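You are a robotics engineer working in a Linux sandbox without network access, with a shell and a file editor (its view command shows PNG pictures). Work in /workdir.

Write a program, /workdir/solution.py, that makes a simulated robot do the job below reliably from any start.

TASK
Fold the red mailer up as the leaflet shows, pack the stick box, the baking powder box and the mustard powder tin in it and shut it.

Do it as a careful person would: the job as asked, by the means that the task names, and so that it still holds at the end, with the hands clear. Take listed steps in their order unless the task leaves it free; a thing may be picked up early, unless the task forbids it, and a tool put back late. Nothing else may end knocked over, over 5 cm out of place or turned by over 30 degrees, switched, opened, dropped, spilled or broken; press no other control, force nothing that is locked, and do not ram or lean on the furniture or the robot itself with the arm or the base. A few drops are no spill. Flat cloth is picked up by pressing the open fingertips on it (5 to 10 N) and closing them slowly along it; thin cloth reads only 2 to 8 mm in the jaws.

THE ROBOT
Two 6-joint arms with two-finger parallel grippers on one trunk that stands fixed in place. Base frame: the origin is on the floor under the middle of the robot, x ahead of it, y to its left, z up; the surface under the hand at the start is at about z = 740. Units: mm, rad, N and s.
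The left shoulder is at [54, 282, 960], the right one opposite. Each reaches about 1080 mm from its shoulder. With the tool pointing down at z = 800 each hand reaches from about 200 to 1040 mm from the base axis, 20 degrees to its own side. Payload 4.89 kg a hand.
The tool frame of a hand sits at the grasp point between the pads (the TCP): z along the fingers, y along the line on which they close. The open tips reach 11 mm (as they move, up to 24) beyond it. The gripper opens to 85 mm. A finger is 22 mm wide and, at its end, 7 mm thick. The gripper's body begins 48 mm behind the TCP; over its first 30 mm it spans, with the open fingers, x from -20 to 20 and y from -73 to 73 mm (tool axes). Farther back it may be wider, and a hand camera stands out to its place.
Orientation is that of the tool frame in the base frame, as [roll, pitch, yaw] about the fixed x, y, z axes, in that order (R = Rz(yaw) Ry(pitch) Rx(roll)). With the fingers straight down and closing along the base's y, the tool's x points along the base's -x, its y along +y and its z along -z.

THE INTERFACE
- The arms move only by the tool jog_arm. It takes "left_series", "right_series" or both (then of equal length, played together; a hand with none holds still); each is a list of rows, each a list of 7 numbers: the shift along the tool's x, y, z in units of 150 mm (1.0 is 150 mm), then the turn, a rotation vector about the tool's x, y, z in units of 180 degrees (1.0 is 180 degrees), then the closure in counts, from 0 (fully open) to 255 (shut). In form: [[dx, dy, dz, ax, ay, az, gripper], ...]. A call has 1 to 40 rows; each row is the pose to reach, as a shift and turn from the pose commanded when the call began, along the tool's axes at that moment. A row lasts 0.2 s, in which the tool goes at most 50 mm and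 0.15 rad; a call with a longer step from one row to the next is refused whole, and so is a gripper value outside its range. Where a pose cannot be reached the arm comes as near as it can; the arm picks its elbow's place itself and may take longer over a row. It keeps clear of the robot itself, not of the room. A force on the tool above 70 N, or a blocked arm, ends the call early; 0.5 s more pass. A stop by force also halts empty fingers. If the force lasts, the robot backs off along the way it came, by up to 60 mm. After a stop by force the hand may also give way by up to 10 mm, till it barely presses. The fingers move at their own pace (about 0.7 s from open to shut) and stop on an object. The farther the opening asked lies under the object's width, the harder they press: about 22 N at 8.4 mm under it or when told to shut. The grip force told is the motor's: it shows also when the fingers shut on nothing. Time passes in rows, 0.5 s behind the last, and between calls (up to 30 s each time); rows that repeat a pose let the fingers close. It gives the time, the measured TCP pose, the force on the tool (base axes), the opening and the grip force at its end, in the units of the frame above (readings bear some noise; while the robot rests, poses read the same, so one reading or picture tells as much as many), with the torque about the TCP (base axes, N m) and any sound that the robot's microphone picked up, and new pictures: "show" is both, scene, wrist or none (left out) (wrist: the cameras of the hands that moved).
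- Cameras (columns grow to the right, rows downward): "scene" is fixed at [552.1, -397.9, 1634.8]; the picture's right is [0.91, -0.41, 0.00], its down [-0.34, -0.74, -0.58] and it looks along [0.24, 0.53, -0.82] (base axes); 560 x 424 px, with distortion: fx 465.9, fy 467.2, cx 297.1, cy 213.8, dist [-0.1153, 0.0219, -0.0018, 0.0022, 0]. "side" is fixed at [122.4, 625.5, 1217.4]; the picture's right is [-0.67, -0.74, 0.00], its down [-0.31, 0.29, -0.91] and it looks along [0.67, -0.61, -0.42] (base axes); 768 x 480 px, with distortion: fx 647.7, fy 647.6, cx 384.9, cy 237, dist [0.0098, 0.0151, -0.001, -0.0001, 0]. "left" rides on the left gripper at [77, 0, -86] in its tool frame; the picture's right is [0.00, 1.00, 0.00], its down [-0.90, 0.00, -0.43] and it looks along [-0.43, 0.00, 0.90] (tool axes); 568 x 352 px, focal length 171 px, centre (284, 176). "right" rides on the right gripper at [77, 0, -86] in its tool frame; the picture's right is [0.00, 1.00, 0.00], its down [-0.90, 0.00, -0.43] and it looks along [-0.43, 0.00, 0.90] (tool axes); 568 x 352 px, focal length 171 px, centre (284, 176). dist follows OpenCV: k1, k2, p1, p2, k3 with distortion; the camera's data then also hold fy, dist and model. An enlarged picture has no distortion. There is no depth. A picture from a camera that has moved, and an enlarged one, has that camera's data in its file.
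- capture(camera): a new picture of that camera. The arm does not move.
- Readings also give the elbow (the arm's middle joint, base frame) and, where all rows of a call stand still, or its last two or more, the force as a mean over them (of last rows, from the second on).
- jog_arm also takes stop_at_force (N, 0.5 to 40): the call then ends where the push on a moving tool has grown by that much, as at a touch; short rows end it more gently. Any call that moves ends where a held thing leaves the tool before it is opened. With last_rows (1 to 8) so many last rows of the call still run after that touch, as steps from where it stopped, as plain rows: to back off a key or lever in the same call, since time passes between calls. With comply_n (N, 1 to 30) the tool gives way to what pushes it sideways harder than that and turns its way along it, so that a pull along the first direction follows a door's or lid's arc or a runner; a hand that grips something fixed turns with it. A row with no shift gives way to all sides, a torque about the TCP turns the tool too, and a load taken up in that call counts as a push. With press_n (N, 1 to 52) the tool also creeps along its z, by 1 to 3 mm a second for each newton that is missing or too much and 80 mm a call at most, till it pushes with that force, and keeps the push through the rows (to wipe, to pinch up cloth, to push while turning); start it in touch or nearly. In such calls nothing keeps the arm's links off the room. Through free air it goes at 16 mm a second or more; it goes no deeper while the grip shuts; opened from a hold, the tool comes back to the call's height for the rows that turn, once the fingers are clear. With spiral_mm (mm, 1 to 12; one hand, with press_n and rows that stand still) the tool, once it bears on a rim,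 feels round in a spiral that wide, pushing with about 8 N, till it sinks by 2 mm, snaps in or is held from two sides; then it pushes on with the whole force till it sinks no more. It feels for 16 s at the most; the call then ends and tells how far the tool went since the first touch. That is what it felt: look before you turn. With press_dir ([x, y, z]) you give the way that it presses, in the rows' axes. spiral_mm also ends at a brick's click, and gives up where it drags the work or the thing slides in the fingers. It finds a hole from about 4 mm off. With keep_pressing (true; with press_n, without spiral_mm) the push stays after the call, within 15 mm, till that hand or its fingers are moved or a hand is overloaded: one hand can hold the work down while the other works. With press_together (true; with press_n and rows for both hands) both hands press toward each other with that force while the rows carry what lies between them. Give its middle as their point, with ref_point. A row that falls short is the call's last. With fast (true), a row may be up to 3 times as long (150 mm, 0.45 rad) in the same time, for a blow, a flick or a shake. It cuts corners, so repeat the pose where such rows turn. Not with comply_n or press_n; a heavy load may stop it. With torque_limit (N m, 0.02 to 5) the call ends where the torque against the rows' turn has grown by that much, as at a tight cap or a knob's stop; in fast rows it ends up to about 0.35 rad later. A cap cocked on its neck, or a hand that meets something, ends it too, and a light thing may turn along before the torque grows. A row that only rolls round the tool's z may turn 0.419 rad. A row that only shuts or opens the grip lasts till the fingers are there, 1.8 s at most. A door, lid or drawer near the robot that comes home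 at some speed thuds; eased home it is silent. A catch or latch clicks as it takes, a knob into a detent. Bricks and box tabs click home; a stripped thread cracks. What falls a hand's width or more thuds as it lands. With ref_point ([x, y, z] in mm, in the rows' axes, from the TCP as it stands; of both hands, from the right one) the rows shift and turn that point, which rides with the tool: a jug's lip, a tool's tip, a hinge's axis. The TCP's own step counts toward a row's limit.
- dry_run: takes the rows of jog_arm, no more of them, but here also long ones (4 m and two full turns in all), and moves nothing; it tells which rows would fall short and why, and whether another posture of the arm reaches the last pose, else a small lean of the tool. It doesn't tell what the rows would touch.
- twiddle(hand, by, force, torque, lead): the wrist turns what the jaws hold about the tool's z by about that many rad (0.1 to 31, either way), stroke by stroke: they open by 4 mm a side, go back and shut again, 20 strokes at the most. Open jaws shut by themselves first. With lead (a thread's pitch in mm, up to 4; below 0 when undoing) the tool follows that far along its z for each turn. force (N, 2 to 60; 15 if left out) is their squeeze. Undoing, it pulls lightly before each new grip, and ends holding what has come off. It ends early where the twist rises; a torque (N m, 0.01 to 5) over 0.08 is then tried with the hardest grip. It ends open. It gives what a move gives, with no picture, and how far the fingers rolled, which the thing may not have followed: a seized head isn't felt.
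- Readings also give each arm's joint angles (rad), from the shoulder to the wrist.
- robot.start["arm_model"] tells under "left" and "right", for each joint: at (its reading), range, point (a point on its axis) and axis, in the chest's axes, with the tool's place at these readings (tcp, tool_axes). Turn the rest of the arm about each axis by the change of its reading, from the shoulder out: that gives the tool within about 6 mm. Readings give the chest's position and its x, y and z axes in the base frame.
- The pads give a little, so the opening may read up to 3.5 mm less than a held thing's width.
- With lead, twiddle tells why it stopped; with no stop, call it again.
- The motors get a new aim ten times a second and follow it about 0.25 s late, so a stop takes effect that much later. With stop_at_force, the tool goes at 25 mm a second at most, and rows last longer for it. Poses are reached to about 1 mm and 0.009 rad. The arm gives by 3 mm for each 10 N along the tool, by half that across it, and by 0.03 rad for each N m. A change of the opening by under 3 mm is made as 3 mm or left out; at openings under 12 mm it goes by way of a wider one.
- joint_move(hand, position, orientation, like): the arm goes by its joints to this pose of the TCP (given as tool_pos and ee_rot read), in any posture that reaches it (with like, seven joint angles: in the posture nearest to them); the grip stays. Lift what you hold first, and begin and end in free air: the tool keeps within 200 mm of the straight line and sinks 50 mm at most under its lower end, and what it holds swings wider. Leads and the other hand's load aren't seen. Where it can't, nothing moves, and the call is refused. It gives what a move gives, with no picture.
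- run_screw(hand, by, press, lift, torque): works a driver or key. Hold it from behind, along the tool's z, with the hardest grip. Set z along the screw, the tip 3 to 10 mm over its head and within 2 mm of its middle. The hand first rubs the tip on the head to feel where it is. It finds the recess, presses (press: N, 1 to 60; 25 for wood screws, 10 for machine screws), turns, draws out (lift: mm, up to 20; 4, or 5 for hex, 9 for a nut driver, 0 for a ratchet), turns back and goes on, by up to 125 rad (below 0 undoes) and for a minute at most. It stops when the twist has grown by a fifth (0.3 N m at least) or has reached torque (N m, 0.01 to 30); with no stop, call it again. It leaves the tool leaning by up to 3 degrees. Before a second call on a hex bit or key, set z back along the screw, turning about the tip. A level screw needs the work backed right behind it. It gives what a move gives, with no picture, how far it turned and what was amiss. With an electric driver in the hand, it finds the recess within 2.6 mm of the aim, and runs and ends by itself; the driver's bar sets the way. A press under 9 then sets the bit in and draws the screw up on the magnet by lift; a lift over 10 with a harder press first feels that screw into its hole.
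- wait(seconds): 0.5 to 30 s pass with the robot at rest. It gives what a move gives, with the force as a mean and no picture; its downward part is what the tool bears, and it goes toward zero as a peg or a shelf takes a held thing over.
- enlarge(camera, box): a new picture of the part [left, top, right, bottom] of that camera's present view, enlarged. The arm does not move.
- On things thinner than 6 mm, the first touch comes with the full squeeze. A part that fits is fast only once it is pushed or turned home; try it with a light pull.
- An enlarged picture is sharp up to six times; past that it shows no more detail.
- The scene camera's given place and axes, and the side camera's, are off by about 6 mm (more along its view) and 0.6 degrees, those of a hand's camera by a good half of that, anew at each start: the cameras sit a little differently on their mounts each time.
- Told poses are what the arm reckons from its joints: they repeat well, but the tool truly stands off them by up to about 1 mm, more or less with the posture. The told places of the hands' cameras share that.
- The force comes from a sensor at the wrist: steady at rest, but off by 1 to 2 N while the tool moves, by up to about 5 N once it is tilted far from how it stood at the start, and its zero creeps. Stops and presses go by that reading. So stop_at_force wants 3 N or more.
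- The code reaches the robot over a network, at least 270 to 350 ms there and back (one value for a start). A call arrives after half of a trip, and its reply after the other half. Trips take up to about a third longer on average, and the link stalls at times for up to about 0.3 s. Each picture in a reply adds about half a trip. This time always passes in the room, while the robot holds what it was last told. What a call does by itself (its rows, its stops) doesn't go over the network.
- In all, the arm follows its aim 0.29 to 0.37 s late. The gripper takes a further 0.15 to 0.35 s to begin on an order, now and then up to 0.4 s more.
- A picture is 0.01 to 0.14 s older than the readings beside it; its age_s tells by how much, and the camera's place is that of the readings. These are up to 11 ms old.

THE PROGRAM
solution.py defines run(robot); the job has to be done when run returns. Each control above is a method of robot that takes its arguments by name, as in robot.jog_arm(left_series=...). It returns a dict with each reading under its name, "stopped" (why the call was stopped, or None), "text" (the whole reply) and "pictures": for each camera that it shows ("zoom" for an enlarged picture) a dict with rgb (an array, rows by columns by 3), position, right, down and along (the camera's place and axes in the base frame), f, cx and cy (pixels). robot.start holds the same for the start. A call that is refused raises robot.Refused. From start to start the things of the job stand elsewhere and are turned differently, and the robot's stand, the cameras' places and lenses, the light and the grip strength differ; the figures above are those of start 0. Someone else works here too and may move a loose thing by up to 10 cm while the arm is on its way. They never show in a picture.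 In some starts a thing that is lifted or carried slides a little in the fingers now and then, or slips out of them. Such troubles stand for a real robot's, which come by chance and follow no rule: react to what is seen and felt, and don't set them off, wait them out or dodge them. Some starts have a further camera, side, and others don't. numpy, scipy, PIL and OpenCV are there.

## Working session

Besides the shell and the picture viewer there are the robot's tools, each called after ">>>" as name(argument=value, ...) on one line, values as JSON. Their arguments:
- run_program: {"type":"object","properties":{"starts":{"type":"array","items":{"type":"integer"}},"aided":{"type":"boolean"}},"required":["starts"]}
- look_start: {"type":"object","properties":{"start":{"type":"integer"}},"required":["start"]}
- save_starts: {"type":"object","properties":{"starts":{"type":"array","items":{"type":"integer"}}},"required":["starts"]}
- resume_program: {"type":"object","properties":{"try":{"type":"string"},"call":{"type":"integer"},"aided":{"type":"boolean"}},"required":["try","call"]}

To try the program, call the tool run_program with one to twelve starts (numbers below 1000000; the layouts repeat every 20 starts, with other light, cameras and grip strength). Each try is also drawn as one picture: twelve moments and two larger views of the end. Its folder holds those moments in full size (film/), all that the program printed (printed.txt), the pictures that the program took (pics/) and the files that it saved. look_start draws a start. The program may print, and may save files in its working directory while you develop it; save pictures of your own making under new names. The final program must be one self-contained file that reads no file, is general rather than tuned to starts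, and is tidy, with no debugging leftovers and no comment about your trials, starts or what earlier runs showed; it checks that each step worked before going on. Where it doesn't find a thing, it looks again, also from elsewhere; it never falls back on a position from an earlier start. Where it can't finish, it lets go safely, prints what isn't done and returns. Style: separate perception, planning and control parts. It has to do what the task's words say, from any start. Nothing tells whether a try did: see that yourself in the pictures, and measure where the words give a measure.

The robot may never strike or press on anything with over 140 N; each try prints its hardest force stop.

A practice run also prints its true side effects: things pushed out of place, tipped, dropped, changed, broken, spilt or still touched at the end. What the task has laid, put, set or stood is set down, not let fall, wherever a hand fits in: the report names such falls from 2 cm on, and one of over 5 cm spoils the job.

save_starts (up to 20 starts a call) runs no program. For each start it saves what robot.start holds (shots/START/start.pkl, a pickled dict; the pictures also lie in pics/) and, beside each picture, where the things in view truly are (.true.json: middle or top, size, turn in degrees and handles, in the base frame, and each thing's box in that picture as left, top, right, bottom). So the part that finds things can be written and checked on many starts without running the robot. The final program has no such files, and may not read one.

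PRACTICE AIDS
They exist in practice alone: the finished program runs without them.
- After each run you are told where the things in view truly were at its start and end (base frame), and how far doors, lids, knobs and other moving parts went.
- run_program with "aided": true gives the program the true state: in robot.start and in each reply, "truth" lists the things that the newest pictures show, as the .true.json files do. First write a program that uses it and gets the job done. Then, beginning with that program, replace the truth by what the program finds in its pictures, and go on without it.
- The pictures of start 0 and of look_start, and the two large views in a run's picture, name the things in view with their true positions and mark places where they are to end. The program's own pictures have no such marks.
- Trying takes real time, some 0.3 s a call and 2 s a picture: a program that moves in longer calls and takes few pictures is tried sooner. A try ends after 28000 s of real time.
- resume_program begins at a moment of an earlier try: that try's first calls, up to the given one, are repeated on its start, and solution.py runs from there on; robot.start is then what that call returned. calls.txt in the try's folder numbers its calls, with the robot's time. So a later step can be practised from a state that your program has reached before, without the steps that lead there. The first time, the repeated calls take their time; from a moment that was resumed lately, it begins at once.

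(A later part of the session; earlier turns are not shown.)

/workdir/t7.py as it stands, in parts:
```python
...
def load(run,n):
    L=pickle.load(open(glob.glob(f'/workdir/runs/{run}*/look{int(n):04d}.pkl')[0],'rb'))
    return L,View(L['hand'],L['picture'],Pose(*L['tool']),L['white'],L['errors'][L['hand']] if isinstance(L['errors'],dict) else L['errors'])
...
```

```bash
cd /workdir && d=runs/073_start13; awk -F'[][]' '$2>=256 && $2<=335' $d/log.txt | cut -c1-300 | grep -v '> ' ; awk -F'[][]' '$2>=240 && $2<=280' $d/calls_log.txt | cut -c1-260
```

```text
[256] pinch doubled wall 10.4 [-0.3 -1.4  1.4]
[274] STOP stopped in row 3 (right hand): the held thing left the tool; the commanded pose is now the measured one
[278] LOOK l sup 0.68 mis 0.001 1.2s at [601.2  -3.2 -89.8] err [-0.8  0.8  0.2] tilt 0 fr=82/82 ba=89/91 li=6/3 feR=84/83 beR=84/83 feL=90 beL=90 oL=90 tL=90/68 iL=90 wL=14/13 
[281] pinch side wall 9.2 [ 0.6  0.2 -0.2]
[283] LOOK r sup 0.76 mis 0.000 0.5s at [604.   -4.7 -90. ] err [ 0.  -0.7  0. ] tilt 0 fr=82/82 ba=90/90 li=7/6 feR=83 beR=84 feL=90/90 beL=90/90 oL=90/90 tL=90/70 iL=90/111 wL=14/14 
[290] LOOK r sup 0.81 mis 0.000 0.5s at [604.1  -4.3 -89.5] err [-0.9 -0.3  0.5] tilt 0 fr=82/82 ba=82/82 feR=83 beR=83 feL=90/90 beL=90/90 oL=90/90 tL=90/69 iL=90/111 wL=15/15 
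[301] LOOK r sup 0.81 mis 0.000 0.5s at [603.5  -4.4 -89.6] err [-1.5 -0.4  0.4] tilt 0 fr=82/82 ba=81/82 feR=83 beR=83 tR=12 iR=61 feL=90/90 beL=90/90 oL=90/90 tL=90/65 iL=90/115 wL=15/15 
[304] pinch inner wall 3.2 [1.3 0.9 0.1]
[310] LOOK r sup 0.81 mis 0.003 0.5s at [603.3  -3.8 -89.6] err [-1.7  0.2  0.4] tilt 0 fr=82/82 ba=81/82 feR=85 beR=83 oR=40 tR=5 iR=35/40 feL=90/90 beL=90/90 oL=90/90 tL=90/62 iL=90/117 wL=15/15 
[315] STOP stopped in row 1 (right hand): the held thing left the tool; the commanded pose is now the measured one
[317] pinch doubled wall 9.2 [ 0.8  0.4 -0.9]
[323] heard: click, click
[328] LOOK r sup 0.82 mis 0.000 0.6s at [603.7  -4.4 -90. ] err [-0.3 -0.4 -0. ] tilt 0 fr=84/84 ba=83/84 feR=90 beR=90 oR=89 tR=90 iR=90 feL=90/90 beL=90/90 oL=91/90 tL=90/61 iL=90/119 wL=16/15 
[328] ===== fold the wings and the tuck flap
[333] pinch side wall 14.8 [-1.6  9.9  4.9]
[335] LOOK l sup 0.56 mis 0.130 0.5s at [570.9  -2.9 -89.8] err [-5.1  0.1  0.2] tilt 0 fr=84/87 ba=82/87 li=4/-1 feR=90/90 beR=90/90 oR=90/90 tR=90/74 iR=90/106 feL=90 beL=90 oL=91 tL=90 iL=90 wL=15/15 
[241] r 18  [101.2   4.2 129.3] F [-0.2  1.2  0.2] w 59.2 [600.0, -3.0, 741.0] -91.0 0 fr=78 ba=77 feR=84 beR=83 feL=89 beL=89 oL=88 tL=6 iL=119 wL=18
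[242] r 1  [101.6   4.2  98.2] F [-0.7  1.1 -0.4] w 59.2 [600.0, -3.0, 741.0] -91.0 0 ba=77 feR=84 beR=83 feL=89 beL=89 oL=88 tL=6 iL=119 wL=18
[243] r 10  [100.9   4.7  88.3] F [-0.3  1.3  1. ] w 59.2 [600.0, -3.0, 741.0] -91.0 0 feR=84 beR=83 feL=89 beL=89 oL=88 tL=6 iL=119 wL=18
[244] r 3 8 [101.    4.8  85.5] F [-0.7  1.   2.6] w 59.6 [600.0, -3.0, 741.0] -91.0 0 feR=84 beR=83 feL=89 beL=89 oL=88 tL=6 iL=119 wL=18
[245] r 2 8 [101.3   4.2  83.4] F [-1.1  2.   3.1] w 52.4 [600.0, -3.0, 741.0] -91.0 0 feR=84 beR=83 feL=89 beL=89 oL=88 tL=6 iL=119 wL=18
[246] r 3 8 [101.3   4.2  81.9] F [-0.8  1.3  6.7] w 50.8 [600.0, -3.0, 741.0] -91.0 0 feR=84 beR=83 feL=89 beL=89 oL=88 tL=6 iL=119 wL=18
[247] r 2 8 [101.3   3.2  81.1] F [-0.4  1.5  7. ] w 44.4 [600.0, -3.0, 741.0] -91.0 0 feR=84 beR=83 feL=89 beL=89 oL=88 tL=6 iL=119 wL=18
[248] r 3 8 [101.3   3.   80.9] F [-0.8  1.6  6.9] w 44.4 [600.0, -3.0, 741.0] -91.0 0 feR=84 beR=83 feL=89 beL=89 oL=88 tL=6 iL=119 wL=18
[249] r 2 8 [101.7   2.1  80.7] F [-0.4  1.3  7.4] w 35.2 [600.0, -3.0, 741.0] -91.0 0 feR=84 beR=83 feL=89 beL=89 oL=88 tL=6 iL=119 wL=17
[250] r 3 8 [101.7   2.6  80.5] F [0.1 1.2 8.9] w 35.6 [600.0, -3.0, 741.0] -91.0 0 feR=84 beR=83 feL=89 beL=89 oL=88 tL=6 iL=119 wL=17
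[251] r 2 8 [101.9   1.2  80.1] F [-0.2  1.3  6.7] w 30.4 [600.0, -3.0, 741.0] -91.0 0 feR=83 beR=83 feL=89 beL=89 oL=88 tL=6 iL=119 wL=13
[252] r 6 20 [101.9   1.4  74.1] F [-0.5  1.8 12.2] w 32.4 [600.0, -3.0, 742.0] -91.0 0 feR=83 beR=84 feL=89 beL=89 oL=87 tL=6 iL=119
[253] l 12  [-90.9   4.9  63.4] F [ 0.8 -1.3  8. ] w 18.0 [600.0, -3.0, 741.0] -91.0 0 feR=84 beR=87 feL=90 beL=90 oL=90 tL=28 iL=134 wL=-4
[254] l 1  [-92.4   2.   57.6] F [1.4 2.1 0.3] w 16.0 [599.0, -3.0, 741.0] -91.0 0 feR=84 beR=87 feL=90 beL=90 oL=90 tL=40 iL=128 wL=-5
[255] l 1  [-93.4   2.   57.1] F [ 5.9 -0.1  4.4] w 15.6 [599.0, -3.0, 741.0] -91.0 0 feR=84 beR=87 feL=90 beL=90 oL=90 tL=41 iL=129 wL=-4
[256] l 2  [-95.2   2.2  55. ] F [ 1.4 -0.3  1.4] w 10.4 [599.0, -3.0, 741.0] -91.0 0 feR=84 beR=87 feL=90 beL=90 oL=90 tL=52 iL=126 wL=-4
[257] l 2  [-95.3   2.2  54.5] F [ 1.3  1.  -0.7] w 15.6 [600.0, -3.0, 742.0] -91.0 0 feR=84 beR=87 feL=90 beL=90 oL=90 tL=54 iL=120
[258] l 3  [-95.4   1.2  40.7] F [1.3 0.6 0.6] w 15.6 [600.0, -3.0, 741.0] -91.0 0 feR=84 beR=87 feL=90 beL=90 oL=90 tL=54 iL=121
[259] l 4 12 [-94.9   1.4  32.7] F [ 1.5 -3.1 14.4] w 15.2 [600.0, -3.0, 741.0] -91.0 0 feR=84 beR=87 feL=90 beL=90 oL=90 tL=60 iL=116
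[260] l 4 12 [-95.7   1.5  32.6] F [ 0.3  0.2 14.8] w 9.2 [600.0, -3.0, 741.0] -91.0 0 feR=84 beR=87 feL=90 beL=90 oL=90 tL=62 iL=118
[261] l 6 50 [-95.9   1.3  31.5] F [-5.1 -8.5 54.4] w 9.2 [600.0, -3.0, 741.0] -91.0 0 feR=84 beR=87 feL=90 beL=90 oL=90 tL=69 iL=111
[262] l 9 50 [-95.1   1.4  30.7] F [-6.3 -7.1 51. ] w 16.4 [600.0, -3.0, 741.0] -91.0 0 feR=84 beR=87 feL=90 beL=90 oL=90 tL=72 iL=107 wL=12
[263] l 4 12 [-95.5   1.8  31.9] F [-2.1  1.2 13.5] w 16.4 [600.0, -3.0, 741.0] -91.0 0 feR=84 beR=87 feL=90 beL=90 oL=90 tL=71 iL=108 wL=12
[264] l 4 12 [-95.8   2.   32.1] F [-3.8 -0.7  8.3] w 9.2 [600.0, -3.0, 741.0] -91.0 0 feR=84 beR=87 feL=90 beL=90 oL=90 tL=69 iL=111 wL=12
[265] l 6 50 [-95.8   1.8  31.2] F [-6.5 -2.  48.7] w 9.2 [600.0, -3.0, 741.0] -91.0 0 feR=84 beR=87 feL=90 beL=90 oL=90 tL=70 iL=110 wL=12
[266] l 9 50 [-95.1   1.7  30.7] F [-6.4 -4.2 50.4] w 16.4 [600.0, -3.0, 741.0] -91.0 0 feR=84 beR=87 feL=90 beL=90 oL=90 tL=72 iL=107 wL=12
[267] l 4 12 [-95.7   2.4  31.6] F [-2.6  1.  14.2] w 16.4 [600.0, -3.0, 741.0] -91.0 0 feR=84 beR=87 feL=90 beL=90 oL=90 tL=71 iL=108 wL=12
[268] l 4 12 [-95.8   2.4  31.8] F [-2.4  1.9 12.3] w 9.2 [600.0, -3.0, 741.0] -91.0 0 feR=84 beR=87 feL=90 beL=90 oL=90 tL=70 iL=110 wL=12
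[269] l 6 50 [-95.7   2.5  31.6] F [-9.  -3.3 49.8] w 9.2 [600.0, -3.0, 741.0] -91.0 0 feR=84 beR=87 feL=90 beL=90 oL=90 tL=70 iL=110 wL=12
[270] l 9 50 [-94.8   2.   30.7] F [-6.3 -4.6 50.7] w 16.0 [600.0, -3.0, 741.0] -91.0 0 feR=84 beR=87 feL=90 beL=90 oL=90 tL=72 iL=107 wL=12
[271] l 1  [-95.    2.2  31.2] F [-4.5 -1.1 29.2] w 16.0 [600.0, -3.0, 741.0] -91.0 0 feR=84 beR=87 feL=90 beL=90 oL=90 tL=72 iL=108 wL=12
[272] l 2  [-95.1   1.5  32.5] F [0.1 1.  0.5] w 55.2 [600.0, -3.0, 741.0] -91.0 0 feR=84 beR=87 feL=90 beL=90 oL=90 tL=68 iL=90 wL=12
[273] l 6  [-93.2   0.3  97.7] F [-0.   0.7 -0.5] w 55.2 [600.0, -3.0, 741.0] -91.0 0 feR=84 beR=87 feL=90 beL=90 oL=90 tL=67 iL=76 wL=12
[274] r 4  [101.5   1.   99.5] F [-1.1  1.2 -0.7] w 28.4 [602.0, -4.0, 741.0] -90.0 0 feR=83 beR=83 feL=89 beL=90 oL=89 tL=68 iL=76 wL=13
[275] r 3  [101.6   1.5 133.7] F [-0.9  0.5 -0.5] w 31.6 [602.0, -4.0, 741.0] -90.0 0 ba=91 feR=83 beR=83 feL=89 beL=90 oL=89 tL=68 iL=76 wL=13
[276] r 2  [112.7  -9.6 191.6] F [-0.5  1.1 -0.3] w 31.6 [602.0, -4.0, 741.0] -90.0 0 fr=82 ba=91 feL=89 beL=90 oL=89 tL=68 iL=76 wL=13
[277] l 10  [-165.4    4.   252.1] F [0.9 1.8 0.3] w 85.2 [602.0, -4.0, 741.0] -90.0 0 fr=82 ba=91 feR=83 beR=83 tL=68 wL=13
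[279] l 10  [-95.5 -47.2 114. ] F [-0.4  1.6  0. ] w 29.6 [602.0, -4.0, 741.0] -90.0 0 fr=82 feR=83 feL=89 beL=90 oL=89 tL=68 iL=76 wL=13
[280] l 4  [-94.8 -16.5  61.7] F [0.1 0.8 0.7] w 29.6 [603.0, -2.0, 741.0] -90.0 0 fr=82 ba=91 li=6 feL=89 beL=90 oL=89 tL=69 iL=90 wL=13
```

```bash
cd /workdir && for s in 14 15; do d=runs/073_start$s; n=$(grep -m1 'pinch doubled' $d/log.txt | sed 's/\[\([0-9]*\)\].*/\1/'); awk -F'[][]' -v a=$((n-5)) -v b=$((n+9)) '$2>=a && $2<=b' $d/calls_log.txt | cut -c1-200; grep -E "heard|pinch doubled" $d/log.txt; done; grep -c heard runs/07*/log.txt; for d in runs/069* runs/07[0-3]*; do echo -n "$(basename $d): "; grep -E "heard|pinch doubled" $d/log.txt | cut -c1-40| tr '\n' ' ' | sed 's/pinch doubled wall/P/g; s/heard: //g; s/\[ *-\?[0-9]*\.[^[]*//g'; echo; done
```

```text
[209] l 2 8 [-102.     2.    80.7] F [-2.2  0.5 10.4] w 28.8 [643.0, 8.0, 742.0] -87.0 0 feR=89 beR=89 oR=89 tR=7 iR=117 wR=34 feL=84 beL=84
[210] l 6 20 [-101.2    2.1   76.5] F [-0.6  0.2 15. ] w 30.4 [643.0, 8.0, 742.0] -87.0 0 feR=89 beR=89 oR=89 tR=5 iR=118 wR=7 feL=85 beL=85
[211] r 12  [90.4  5.7 63.3] F [-2.8 -1.9  7.6] w 16.6 [643.0, 9.0, 741.0] -87.0 0 feR=90 beR=90 oR=90 tR=31 iR=132 feL=85 beL=88
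[212] r 1  [91.5  3.3 57.4] F [-1.3  0.6 -1. ] w 15.4 [643.0, 9.0, 742.0] -87.0 0 feR=90 beR=90 oR=90 tR=42 iR=127 feL=85 beL=88
[213] r 1  [92.9  3.3 56.9] F [-6.4  2.2  2.2] w 15.4 [643.0, 9.0, 741.0] -87.0 0 feR=90 beR=90 oR=90 tR=43 iR=128 feL=85 beL=88
[214] r 2  [94.9  2.2 55.3] F [-1.6  1.3  0.4] w 9.3 [643.0, 8.0, 741.0] -87.0 0 feR=90 beR=90 oR=90 tR=57 iR=122 feL=85 beL=87
[215] r 2  [95.6  2.2 54.8] F [-0.9 -0.9 -1. ] w 15.4 [643.0, 8.0, 741.0] -87.0 0 feR=90 beR=90 oR=90 tR=55 iR=121 feL=85 beL=87
[216] r 3  [95.3  2.4 40.5] F [-2.   0.4  1.4] w 15.4 [643.0, 8.0, 741.0] -87.0 0 feR=90 beR=90 oR=90 tR=53 iR=124 feL=85 beL=87
[217] r 4 12 [95.   2.2 33.1] F [-2.3 -0.4 13.1] w 15.4 [643.0, 8.0, 741.0] -87.0 0 feR=90 beR=90 oR=90 tR=55 iR=122 feL=85 beL=87
[218] r 4 12 [95.1  2.  32.7] F [-0.7 -4.3 12.7] w 9.3 [643.0, 8.0, 741.0] -87.0 0 feR=90 beR=90 oR=90 tR=58 iR=121 feL=85 beL=87
[219] r 6 50 [94.9  2.2 31.9] F [ 2.7 -9.9 49.4] w 9.3 [643.0, 8.0, 741.0] -87.0 0 feR=90 beR=90 oR=90 tR=61 iR=118 feL=85 beL=87
[220] r 9 50 [94.1  2.3 28.6] F [ 1.6 -8.1 49.7] w 16.0 [643.0, 8.0, 741.0] -87.0 0 feR=90 beR=90 oR=90 tR=95 iR=86 wR=17 feL=84 beL=87
[221] r 1  [94.2  2.4 28.8] F [ 0.1 -5.1 29. ] w 16.0 [643.0, 8.0, 741.0] -87.0 0 feR=90 beR=90 oR=90 tR=95 iR=86 wR=17 feL=84 beL=87
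[222] r 2  [94.4  2.2 29.4] F [0.3 1.1 2.1] w 55.0 [643.0, 8.0, 741.0] -87.0 0 feR=90 beR=90 oR=90 tR=94 iR=86 wR=17 feL=84 beL=87
[223] r 6  [95.4  1.6 95.1] F [ 0.6 -0.3 -0.9] w 55.0 [643.0, 8.0, 742.0] -87.0 0 feR=90 beR=90 oR=90 tR=94 iR=86 wR=17 feL=84 beL=87
[214] pinch doubled wall 9.3 [1.2 1.7 0.4]
[220] heard: click, click
[267] pinch doubled wall 9.3 [-1.1  1.6  0.1]
[273] heard: click, click
[229] l 2 8 [-101.5    0.5   80.7] F [-0.8  0.8 10.4] w 30.5 [568.0, 1.0, 742.0] -88.0 0 feR=89 beR=89 oR=89 tR=7 iR=115 wR=34 feL=83 beL=85
[230] l 6 20 [-101.3    1.7   76.4] F [-0.5  0.4 13.6] w 32.1 [568.0, 1.0, 742.0] -88.0 0 feR=89 beR=89 oR=88 tR=6 iR=117 wR=8 feL=84 beL=85
[231] r 12  [90.8  5.2 62.6] F [-4.6 -0.3  6.9] w 17.3 [568.0, 1.0, 741.0] -87.0 0 feR=90 beR=90 oR=90 tR=31 iR=133 feL=84 beL=87
[232] r 1  [92.1  3.  58.1] F [-0.9  1.6 -1.1] w 15.7 [568.0, 1.0, 742.0] -88.0 0 feR=90 beR=90 oR=90 tR=40 iR=128 feL=84 beL=87
[233] r 1  [93.   2.8 57.9] F [-5.8  1.8  4.5] w 14.9 [568.0, 1.0, 741.0] -88.0 0 feR=90 beR=90 oR=90 tR=43 iR=128 feL=84 beL=87
[234] r 2  [94.9  2.7 55.7] F [-1.6  1.2  0. ] w 9.2 [568.0, 1.0, 741.0] -88.0 0 feR=90 beR=90 oR=90 tR=56 iR=123 feL=83 beL=87
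[235] r 2  [95.1  2.5 55. ] F [ 0.2 -0.6 -0.9] w 14.9 [568.0, 1.0, 742.0] -88.0 0 feR=90 beR=90 oR=90 tR=54 iR=121 feL=83 beL=86
[236] r 3  [94.8  2.8 41.2] F [-0.9  0.2  0.7] w 15.1 [568.0, 1.0, 741.0] -88.0 0 feR=90 beR=90 oR=90 tR=52 iR=123 feL=83 beL=86
[237] r 4 12 [94.9  2.1 32.5] F [-1.4 -3.2 14.3] w 14.9 [568.0, 1.0, 741.0] -88.0 0 feR=90 beR=90 oR=90 tR=56 iR=121 feL=83 beL=86
[238] r 4 12 [95.   2.1 32.3] F [-2.  -0.7 13. ] w 9.2 [568.0, 1.0, 741.0] -88.0 0 feR=90 beR=90 oR=90 tR=58 iR=121 feL=83 beL=86
[239] r 6 50 [95.2  2.2 31.8] F [ 2.3 -8.8 47.6] w 9.2 [568.0, 1.0, 741.0] -88.0 0 feR=90 beR=90 oR=90 tR=61 iR=119 feL=83 beL=86
[240] r 9 50 [94.2  2.1 28.4] F [ 1.4 -5.8 49.9] w 15.9 [568.0, 1.0, 741.0] -87.0 0 feR=90 beR=90 oR=90 tR=95 iR=86 wR=16 feL=83 beL=86
[241] r 1  [94.5  2.2 28.7] F [-1.8 -1.6 27.5] w 15.9 [568.0, 1.0, 741.0] -87.0 0 feR=90 beR=90 oR=90 tR=95 iR=86 wR=16 feL=83 beL=86
[242] r 2  [94.6  2.1 29.5] F [-0.8 -1.4  0.2] w 54.8 [568.0, 1.0, 741.0] -87.0 0 feR=90 beR=90 oR=90 tR=94 iR=86 wR=16 feL=83 beL=86
[243] r 6  [95.7  1.2 96.8] F [ 1.   0.4 -2.5] w 54.8 [568.0, 1.0, 741.0] -87.0 0 feR=90 beR=90 oR=90 tR=94 iR=86 wR=16 feL=83 beL=86
[234] pinch doubled wall 9.2 [1.1 1.6 0. ]
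[240] heard: click, click
[287] pinch doubled wall 9.2 [1.6 2.  2.4]
[293] heard: click, click
runs/070_start12/log.txt:0
runs/071_start12/log.txt:0
runs/072_start12/log.txt:0
runs/073_start13/log.txt:1
runs/073_start14/log.txt:2
runs/073_start15/log.txt:2
runs/073_start16/log.txt:2
runs/073_start17/log.txt:2
runs/073_start18/log.txt:2
runs/073_start19/log.txt:2
069_start1: [241] P 9.2 [247] click, click [293] P 9.6 [298] click, click 
069_start10: [276] P 9.6 [282] click, click [329] P 9.6 [335] click, click 
069_start11: [227] P 9.2 [233] click, click [280] P 9.2 [286] click, click 
069_start12: [222] P 10.8 [228] click, click [275] P 9.2 [280] click, click 
069_start2: [233] P 9.1 [239] click, click [287] P 9.1 [293] click, click 
069_start3: [238] P 9.2 [248] click, click [297] P 9.2 [303] click, click 
070_start12: 
071_start12: 
072_start12: 
073_start13: [256] P 10.4 [317] P 9.2 [323] click, click 
073_start14: [214] P 9.3 [220] click, click [267] P 9.3 [273] click, click 
073_start15: [234] P 9.2 [240] click, click [287] P 9.2 [293] click, click 
073_start16: [255] P 10.0 [261] click, click [308] P 9.2 [314] click, click 
073_start17: [248] P 10.3 [254] click, click [301] P 9.1 [307] click, click 
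073_start18: [252] P 9.2 [261] click, click [308] P 9.9 [314] click, click 
073_start19: [261] P 9.9 [271] click, click [318] P 9.3 [324] click, click 
```

```bash
cd /workdir && cat view.py; ls runs/073_start13 | head -50 | tr '\n' ' '; ls runs/073_start13/pics | tr '\n' ' ' | cut -c1-1500
```

```text
import sys,glob
from PIL import Image
def mont(fs,out,cols=2,w=768,h=480):
    rows=(len(fs)+cols-1)//cols
    W=Image.new('RGB',(w*cols,h*rows))
    for j,f in enumerate(fs):
        i=Image.open(f); s=min(w/i.width,h/i.height); i=i.resize((int(i.width*s),int(i.height*s)),Image.LANCZOS)
        W.paste(i,((j%cols)*w,(j//cols)*h))
    W.save(out)
if __name__=='__main__':
    fs=sorted(glob.glob(sys.argv[1])); cols=int(sys.argv[2]); w=int(sys.argv[3])
    if len(sys.argv)>4: fs=eval('fs['+sys.argv[4]+']') if ':' in sys.argv[4] else [fs[int(k)] for k in sys.argv[4].split(',')]
    print(len(fs),[f.split('/')[-1] for f in fs]); i=Image.open(fs[0]); mont(fs,'/tmp/v.png',cols,w,int(w*i.height/i.width))
calls.txt calls_log.txt film film.png log.txt look0071.pkl look0083.pkl look0088.pkl look0095.pkl look0102.pkl look0113.pkl look0120.pkl look0129.pkl look0136.pkl look0143.pkl look0150.pkl look0158.pkl look0170.pkl look0178.pkl look0190.pkl look0197.pkl look0208.pkl look0217.pkl look0224.pkl look0240.pkl look0278.pkl look0283.pkl look0290.pkl look0301.pkl look0310.pkl look0328.pkl look0335.pkl look0337.pkl look0339.pkl look0341.pkl look0343.pkl look0345.pkl look0351.pkl look0356.pkl look0363.pkl look0375.pkl look0384.pkl look0393.pkl look0395.pkl look0397.pkl look0399.pkl pics printed.txt solution.py states.pkl 000_left.json 000_left.png 000_right.json 000_right.png 000_scene.json 000_scene.png 000_side.json 000_side.png 002_zoom.json 002_zoom.png 003_zoom.json 003_zoom.png 006_zoom.json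 006_zoom.png 007_zoom.json 007_zoom.png 011_zoom.json 011_zoom.png 014_zoom.json 014_zoom.png 017_zoom.json 017_zoom.png 019_zoom.json 019_zoom.png 022_zoom.json 022_zoom.png 025_zoom.json 025_zoom.png 027_zoom.json 027_zoom.png 032_zoom.json 032_zoom.png 034_zoom.json 034_zoom.png 037_zoom.json 037_zoom.png 039_zoom.json 039_zoom.png 042_zoom.json 042_zoom.png 045_zoom.json 045_zoom.png 047_zoom.json 047_zoom.png 050_zoom.json 050_zoom.png 053_zoom.json 053_zoom.png 055_zoom.json 055_zoom.png 058_zoom.json 058_zoom.png 060_zoom.json 060_zoom.png 072_zoom.json 072_zoom.png 074_zoom.json 074_zoom.png 092_zoom.json 092_zoom.png 107_zoom.json 107_zoom.png 113_zoom.json 113_zoom.png 122_zoom.json 122_zoom.png 130_zoom.json 130_zoom.png 144_zoom.json 144_zoom.png 151_zoom.json 151_zoom.png 162_zoom.json 162_zoom.png 169_zoom.json 169_zoom.png 178_zoom.json 178_zoom.png 186_zoom.json 186_zoom.png 194_zoom.json 194_zoom.png 208_zoom.json 208_zoom.png 217_zoom.json 217_zoom.png 230_zoom.json 230_zoom.png 237_zoom.json 237_zoom.png 250_zoom.json 250_zoom.png 259_zoom.json 259_zoom.png 267_zoom.json 267_zoom.png 284_zoom.json 284_zoom.png 324_zoom.json 324_zoom.png 330_zoom.json 330_zoom.png 337_zoom.json 337_zoom.png 349_zoom.json 349_zoom.png 359_zoom.json 359_zoom.png 378_zoom.json 378_zoom.png 385_zoom.js
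```

```bash
cd /workdir && cat > /tmp/a.py <<'E'
import pickle,sys
from PIL import Image
import numpy as np
ims=[]
for a in sys.argv[1:]:
    r,n=a.split(':'); d=pickle.load(open(f'runs/{r}/look{int(n):04d}.pkl','rb')); ims.append(Image.fromarray(d['picture']['rgb']))
w,h=ims[0].size; print(w,h)
c=2; W=Image.new('RGB',(w*c,h*((len(ims)+c-1)//c)))
for j,i in enumerate(ims): W.paste(i.resize((w,h)),((j%c)*w,(j//c)*h))
W.save('/tmp/v.png')
E
cp /tmp/a.py lk.py; python3 lk.py 073_start13:240 073_start13:278 073_start13:283 073_start13:328
```

```text
568 352
```

View /tmp/v.png

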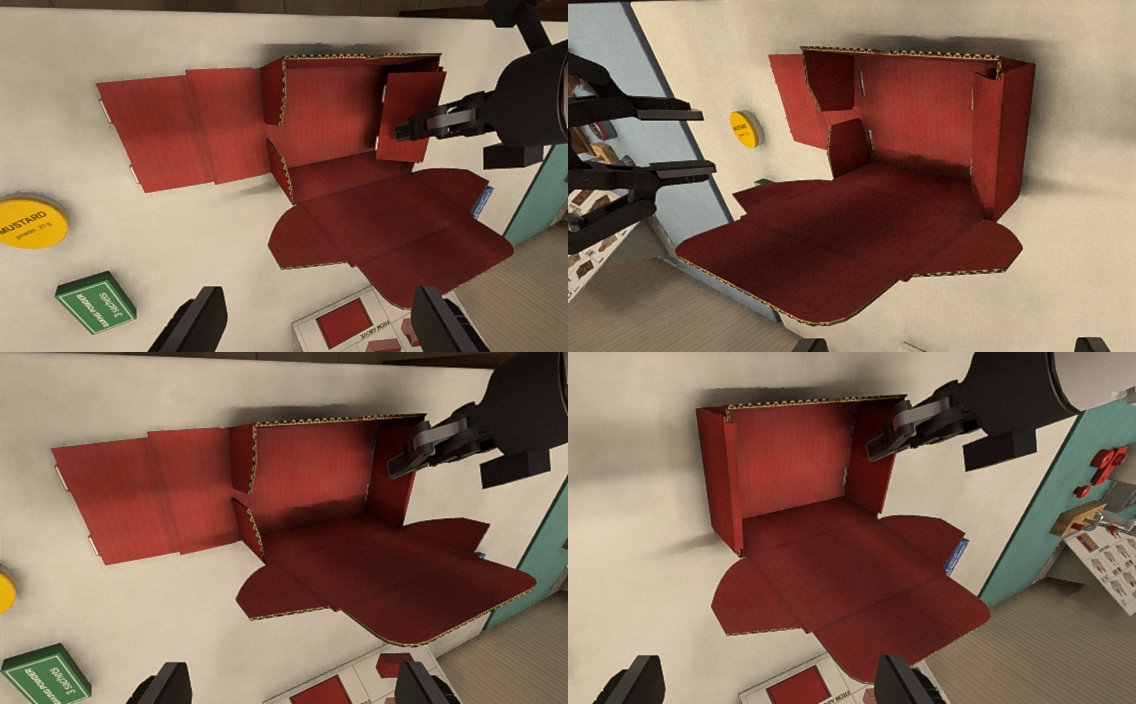

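```bash
cd /workdir && cat build.py; cat x.py | head -30; for r in 073_start18:252 073_start19:261 069_start3:238; do d=runs/${r%:*}; n=${r#*:}; awk -F'[][]' -v a=$((n-4)) -v b=$((n+16)) '$2>=a && $2<=b' $d/calls_log.txt | sed -E 's/\[[0-9]{3}\.0, [^]]*\] -[0-9.]+ 0//; s/[fb]e[RL]=[0-9]+ //g' | cut -c1-150; echo; done
```

```text
"""build.py [final] | [stop=prefix] [resume=RUN:call] [extra=file]"""
import sys,glob,pickle,base64,zlib
s=''.join(open(f).read() for f in sorted(glob.glob('/workdir/src/[a-g]_*.py')))
o=dict(a.split('=') if '=' in a else (a,1) for a in sys.argv[1:])
if 'final' not in o:
    res='None'; n0=0
    if 'resume' in o:
        r,c=o['resume'].split(':'); n0=int(c); f=open(glob.glob(f'/workdir/runs/{r}*/states.pkl')[0],'rb')
        while True:
            n,name,S=pickle.load(f)
            if n==n0: break
        res=f"__import__('pickle').loads(__import__('base64').b64decode({base64.b64encode(pickle.dumps((name,S)))!r}))"
    s+=f"\n_STOP={o.get('stop')!r}\n_N0={n0}\n_RESUME={res}\n"
    if 'extra' in o: s+=open(o['extra']).read()
    s+=open('/workdir/dev.py').read()
open('/workdir/solution.py','w').write(s); compile(s,'s','exec')
_put_in0 = put_in
def put_in(bench, packing):
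    return _put_in0(bench, packing._replace(spot=(packing.spot[0], -28)))
[248] r 6 20 [102.3   1.9  72.3] F [ 1.   0.7 12.1] w 34.0  oL=90 tL=6 iL=119 wL=5
[249] l 12  [-89.8   5.   62.1] F [ 5.9 -0.8  4.5] w 15.5  oL=90 tL=36 iL=130
[250] l 1  [-91.2   3.2  57.7] F [2.2 1.3 0. ] w 15.2  oL=90 tL=44 iL=126
[251] l 1  [-93.3   2.1  56.4] F [6.  2.3 3.2] w 15.8  oL=90 tL=46 iL=127
[252] l 2  [-94.5   2.4  55.1] F [2.9 0.1 1.6] w 9.2  oL=90 tL=56 iL=123
[253] l 2  [-94.2   2.   55.3] F [ 1.1 -0.3  0.3] w 15.2  oL=90 tL=53 iL=122
[254] l 3  [-95.2   2.5  41. ] F [1.6 0.1 1.2] w 15.5  oL=90 tL=53 iL=124
[255] l 4 12 [-95.3   1.9  34.7] F [ 1.5 -2.9  8.7] w 15.2  oL=90 tL=55 iL=122
[256] l 4 12 [-94.8   2.   34.3] F [3.4 0.4 9.9] w 9.2  oL=90 tL=59 iL=121
[257] l 6 50 [-95.1   2.   32.6] F [ -3.  -10.7  52.2] w 9.2  oL=90 tL=69 iL=111 wL=18
[258] l 9 50 [-94.7   2.   31.9] F [-1.9 -9.3 49.4] w 16.5  oL=90 tL=73 iL=106 wL=18
[259] l 4 12 [-95.3   2.4  33. ] F [ 0.2 -2.  13. ] w 16.5  oL=90 tL=71 iL=108 wL=18
[260] l 4 12 [-94.9   2.3  32.9] F [-0.6 -1.5 14.1] w 9.2  oL=90 tL=70 iL=110 wL=18
[261] l 6 50 [-94.8   2.3  30.8] F [-0.  -7.3 47.2] w 9.2  oL=90 tL=84 iL=97 wL=18
[262] l 9 50 [-94.6   2.4  30. ] F [-0.4 -4.4 49.8] w 16.5  oL=90 tL=95 iL=86 wL=18
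[263] l 1  [-95.    2.3  30.2] F [ 1.2 -1.3 28.2] w 16.5  oL=90 tL=95 iL=86 wL=18
[264] l 2  [-95.4   2.2  31.7] F [-0.2 -1.  -0.1] w 55.1  oL=90 tL=94 iL=86 wL=18
[265] l 6  [-96.1   0.7  97.2] F [-1.4  0.1 -0.6] w 55.1  oL=90 tL=94 iL=86 wL=18
[266] r 4  [102.1   0.6 107.5] F [0.2 0.  0.1] w 30.0  li=5 oL=90 tL=93 iL=86 wL=18
[267] r 2  [102.1   1.9 132.4] F [ 0.2 -0.4  0.2] w 30.0  ba=90 li=5 oL=90 tL=93 iL=86 wL=18
[268] r 2  [112.6  -9.2 190.2] F [ 0.5 -0.2  0.1] w 30.0  fr=91 ba=90 li=5 oL=90 tL=93 iL=86 wL=18

[257] l 2 8 [-101.4    2.3   80.5] F [-0.5 -0.9  9.8] w 31.3  oR=88 tR=6 iR=119 wR=16 beL=86
[258] l 6 20 [-102.1    2.2   72.3] F [ 0.3  0.2 12.3] w 32.5  oR=88 tR=6 iR=119 beL=87
[259] r 12  [89.1  5.9 62.7] F [-7.4  0.6  5.8] w 20.0  oR=90 tR=22 iR=137 beL=89
[260] r 1  [91.7  4.3 60.8] F [-7.7  3.9 11.2] w 16.8  oR=90 tR=33 iR=132 beL=89
[261] r 2  [94.9  4.4 57.7] F [0.1 2.6 5.2] w 9.9  oR=90 tR=53 iR=125 beL=89
[262] r 2  [94.7  4.6 57.9] F [-0.9 -1.2  0.8] w 15.1  oR=90 tR=53 iR=121 beL=89
[263] r 3  [94.9  3.1 41.3] F [-2.8  0.1  2.4] w 15.1  oR=90 tR=51 iR=124 beL=89
[264] r 4 12 [94.8  2.7 34.7] F [-2.2 -3.3  8.9] w 15.1  oR=90 tR=52 iR=123 beL=89
[265] r 4 12 [95.3  2.8 34.2] F [ 0.6 -3.  11.2] w 9.3  oR=90 tR=57 iR=122 beL=89
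[266] r 6 50 [95.7  2.8 34. ] F [  4.7 -11.   48.1] w 9.3  oR=90 tR=60 iR=120 beL=88
[267] r 9 50 [94.7  2.5 32.2] F [ 1.9 -9.2 49.5] w 15.9  oR=90 tR=70 iR=109 wR=14 beL=88
[268] r 4 12 [95.   2.8 32.9] F [ 0.6  0.2 14.4] w 15.9  oR=90 tR=69 iR=110 wR=14 beL=88
[269] r 4 12 [95.5  2.7 32.8] F [ 0.9 -4.7 14.3] w 9.3  oR=90 tR=69 iR=111 wR=14 beL=88
[270] r 6 50 [95.5  2.8 32.7] F [ 3.6 -8.5 49.7] w 9.3  oR=90 tR=69 iR=111 wR=14 beL=88
[271] r 9 50 [94.2  3.  30. ] F [ 2.  -6.4 48.8] w 15.9  oR=90 tR=94 iR=86 wR=14 beL=88
[272] r 1  [94.4  3.1 30.2] F [-0.2 -3.7 30.5] w 15.9  oR=90 tR=94 iR=86 wR=14 beL=88
[273] r 2  [94.4  3.2 31.1] F [0.7 1.2 2.7] w 54.8  oR=90 tR=93 iR=86 wR=14 beL=88
[274] r 6  [95.1  2.  96.3] F [ 0.5  0.2 -0.2] w 54.8  oR=90 tR=93 iR=86 wR=14 beL=88
[275] l 4  [-101.5    1.   103.2] F [ 0.4 -0.5 -1. ] w 30.4  li=4 oR=90 tR=93 iR=86 wR=14 beL=85
[276] l 2  [-102.     2.2  132.5] F [ 0.4 -0.6 -0.8] w 30.4  ba=90 li=4 oR=90 tR=93 iR=86 wR=14 beL=85
[277] l 2  [-112.6   -8.9  190.4] F [ 0.6 -0.7 -0.9] w 30.4  fr=91 ba=90 li=4 oR=90 tR=93 iR=86 wR=14

[234] r 6 20 [101.8   2.2  75.3] F [-0.2 -0.1 14.3] w 31.6  oL=89 tL=6 iL=119 wL=7
[235] l 12  [-91.    5.8  63.1] F [ 4.6 -1.7  7.8] w 18.0  oL=90 tL=29 iL=134
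[236] l 1  [-92.6   3.1  57.3] F [2.8 0.9 0.7] w 15.6  oL=90 tL=42 iL=127
[237] l 1  [-93.6   2.8  56.9] F [6.9 2.2 3.9] w 15.2  oL=90 tL=42 iL=128
[238] l 2  [-95.3   2.3  55.2] F [2.4 0.3 1.1] w 9.2  oL=90 tL=54 iL=125
[239] l 2  [-95.2   1.9  55.2] F [ 3.2 -1.7 -0.5] w 15.2  oL=90 tL=52 iL=123
[240] l 3  [-94.7   2.4  41.2] F [ 3.  -0.1  1.6] w 15.2  oL=90 tL=51 iL=124
[241] l 4 12 [-95.2   2.2  34.3] F [ 3.1 -3.2  8.2] w 15.2  oL=90 tL=53 iL=123
[242] l 4 12 [-95.5   2.2  33.8] F [ 1.6 -1.5  9.7] w 9.2  oL=90 tL=58 iL=122
[243] l 6 50 [-95.7   1.9  33.5] F [-5.  -8.3 50.2] w 9.2  oL=90 tL=60 iL=120
[244] l 9 50 [-94.4   1.6  31.3] F [-0.6 -9.8 49.8] w 16.0  oL=90 tL=70 iL=109 wL=19
[245] l 4 12 [-95.    2.1  32.3] F [ 1.9 -1.5 13.5] w 16.0  oL=90 tL=69 iL=109 wL=19
[246] l 4 12 [-95.9   2.2  32.3] F [ 1.5  0.4 11.8] w 9.2  oL=90 tL=69 iL=111 wL=19
[247] l 6 50 [-95.9   2.2  32.1] F [-2.5 -5.3 50.1] w 9.2  oL=90 tL=71 iL=109 wL=19
[248] l 9 50 [-94.9   1.9  29.4] F [-1.6 -7.7 51.5] w 16.0  oL=90 tL=95 iL=86 wL=19
[249] l 1  [-95.1   2.   29.7] F [ 0.1 -5.1 30. ] w 16.0  oL=90 tL=95 iL=86 wL=19
[250] l 2  [-95.8   1.   30.5] F [ 0.8 -1.8  0.2] w 55.2  oL=90 tL=94 iL=86 wL=19
[251] l 6  [-95.    1.1  97.1] F [ 1.4 -1.  -0.4] w 55.2  oL=90 tL=94 iL=86 wL=19
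[252] r 4  [101.1   1.9 108.1] F [-0.2  0.3  0.2] w 29.6  li=6 oL=90 tL=94 iL=86 wL=20
[253] r 2  [102.1   1.7 135. ] F [-0.2  0.8 -0.1] w 29.6  ba=90 li=6 oL=90 tL=94 iL=86 wL=20
[254] r 2  [112.1  -8.9 193.8] F [-0.3  0.1 -0.1] w 29.6  fr=90 ba=90 li=6 oL=90 tL=94 iL=86 wL=20
```

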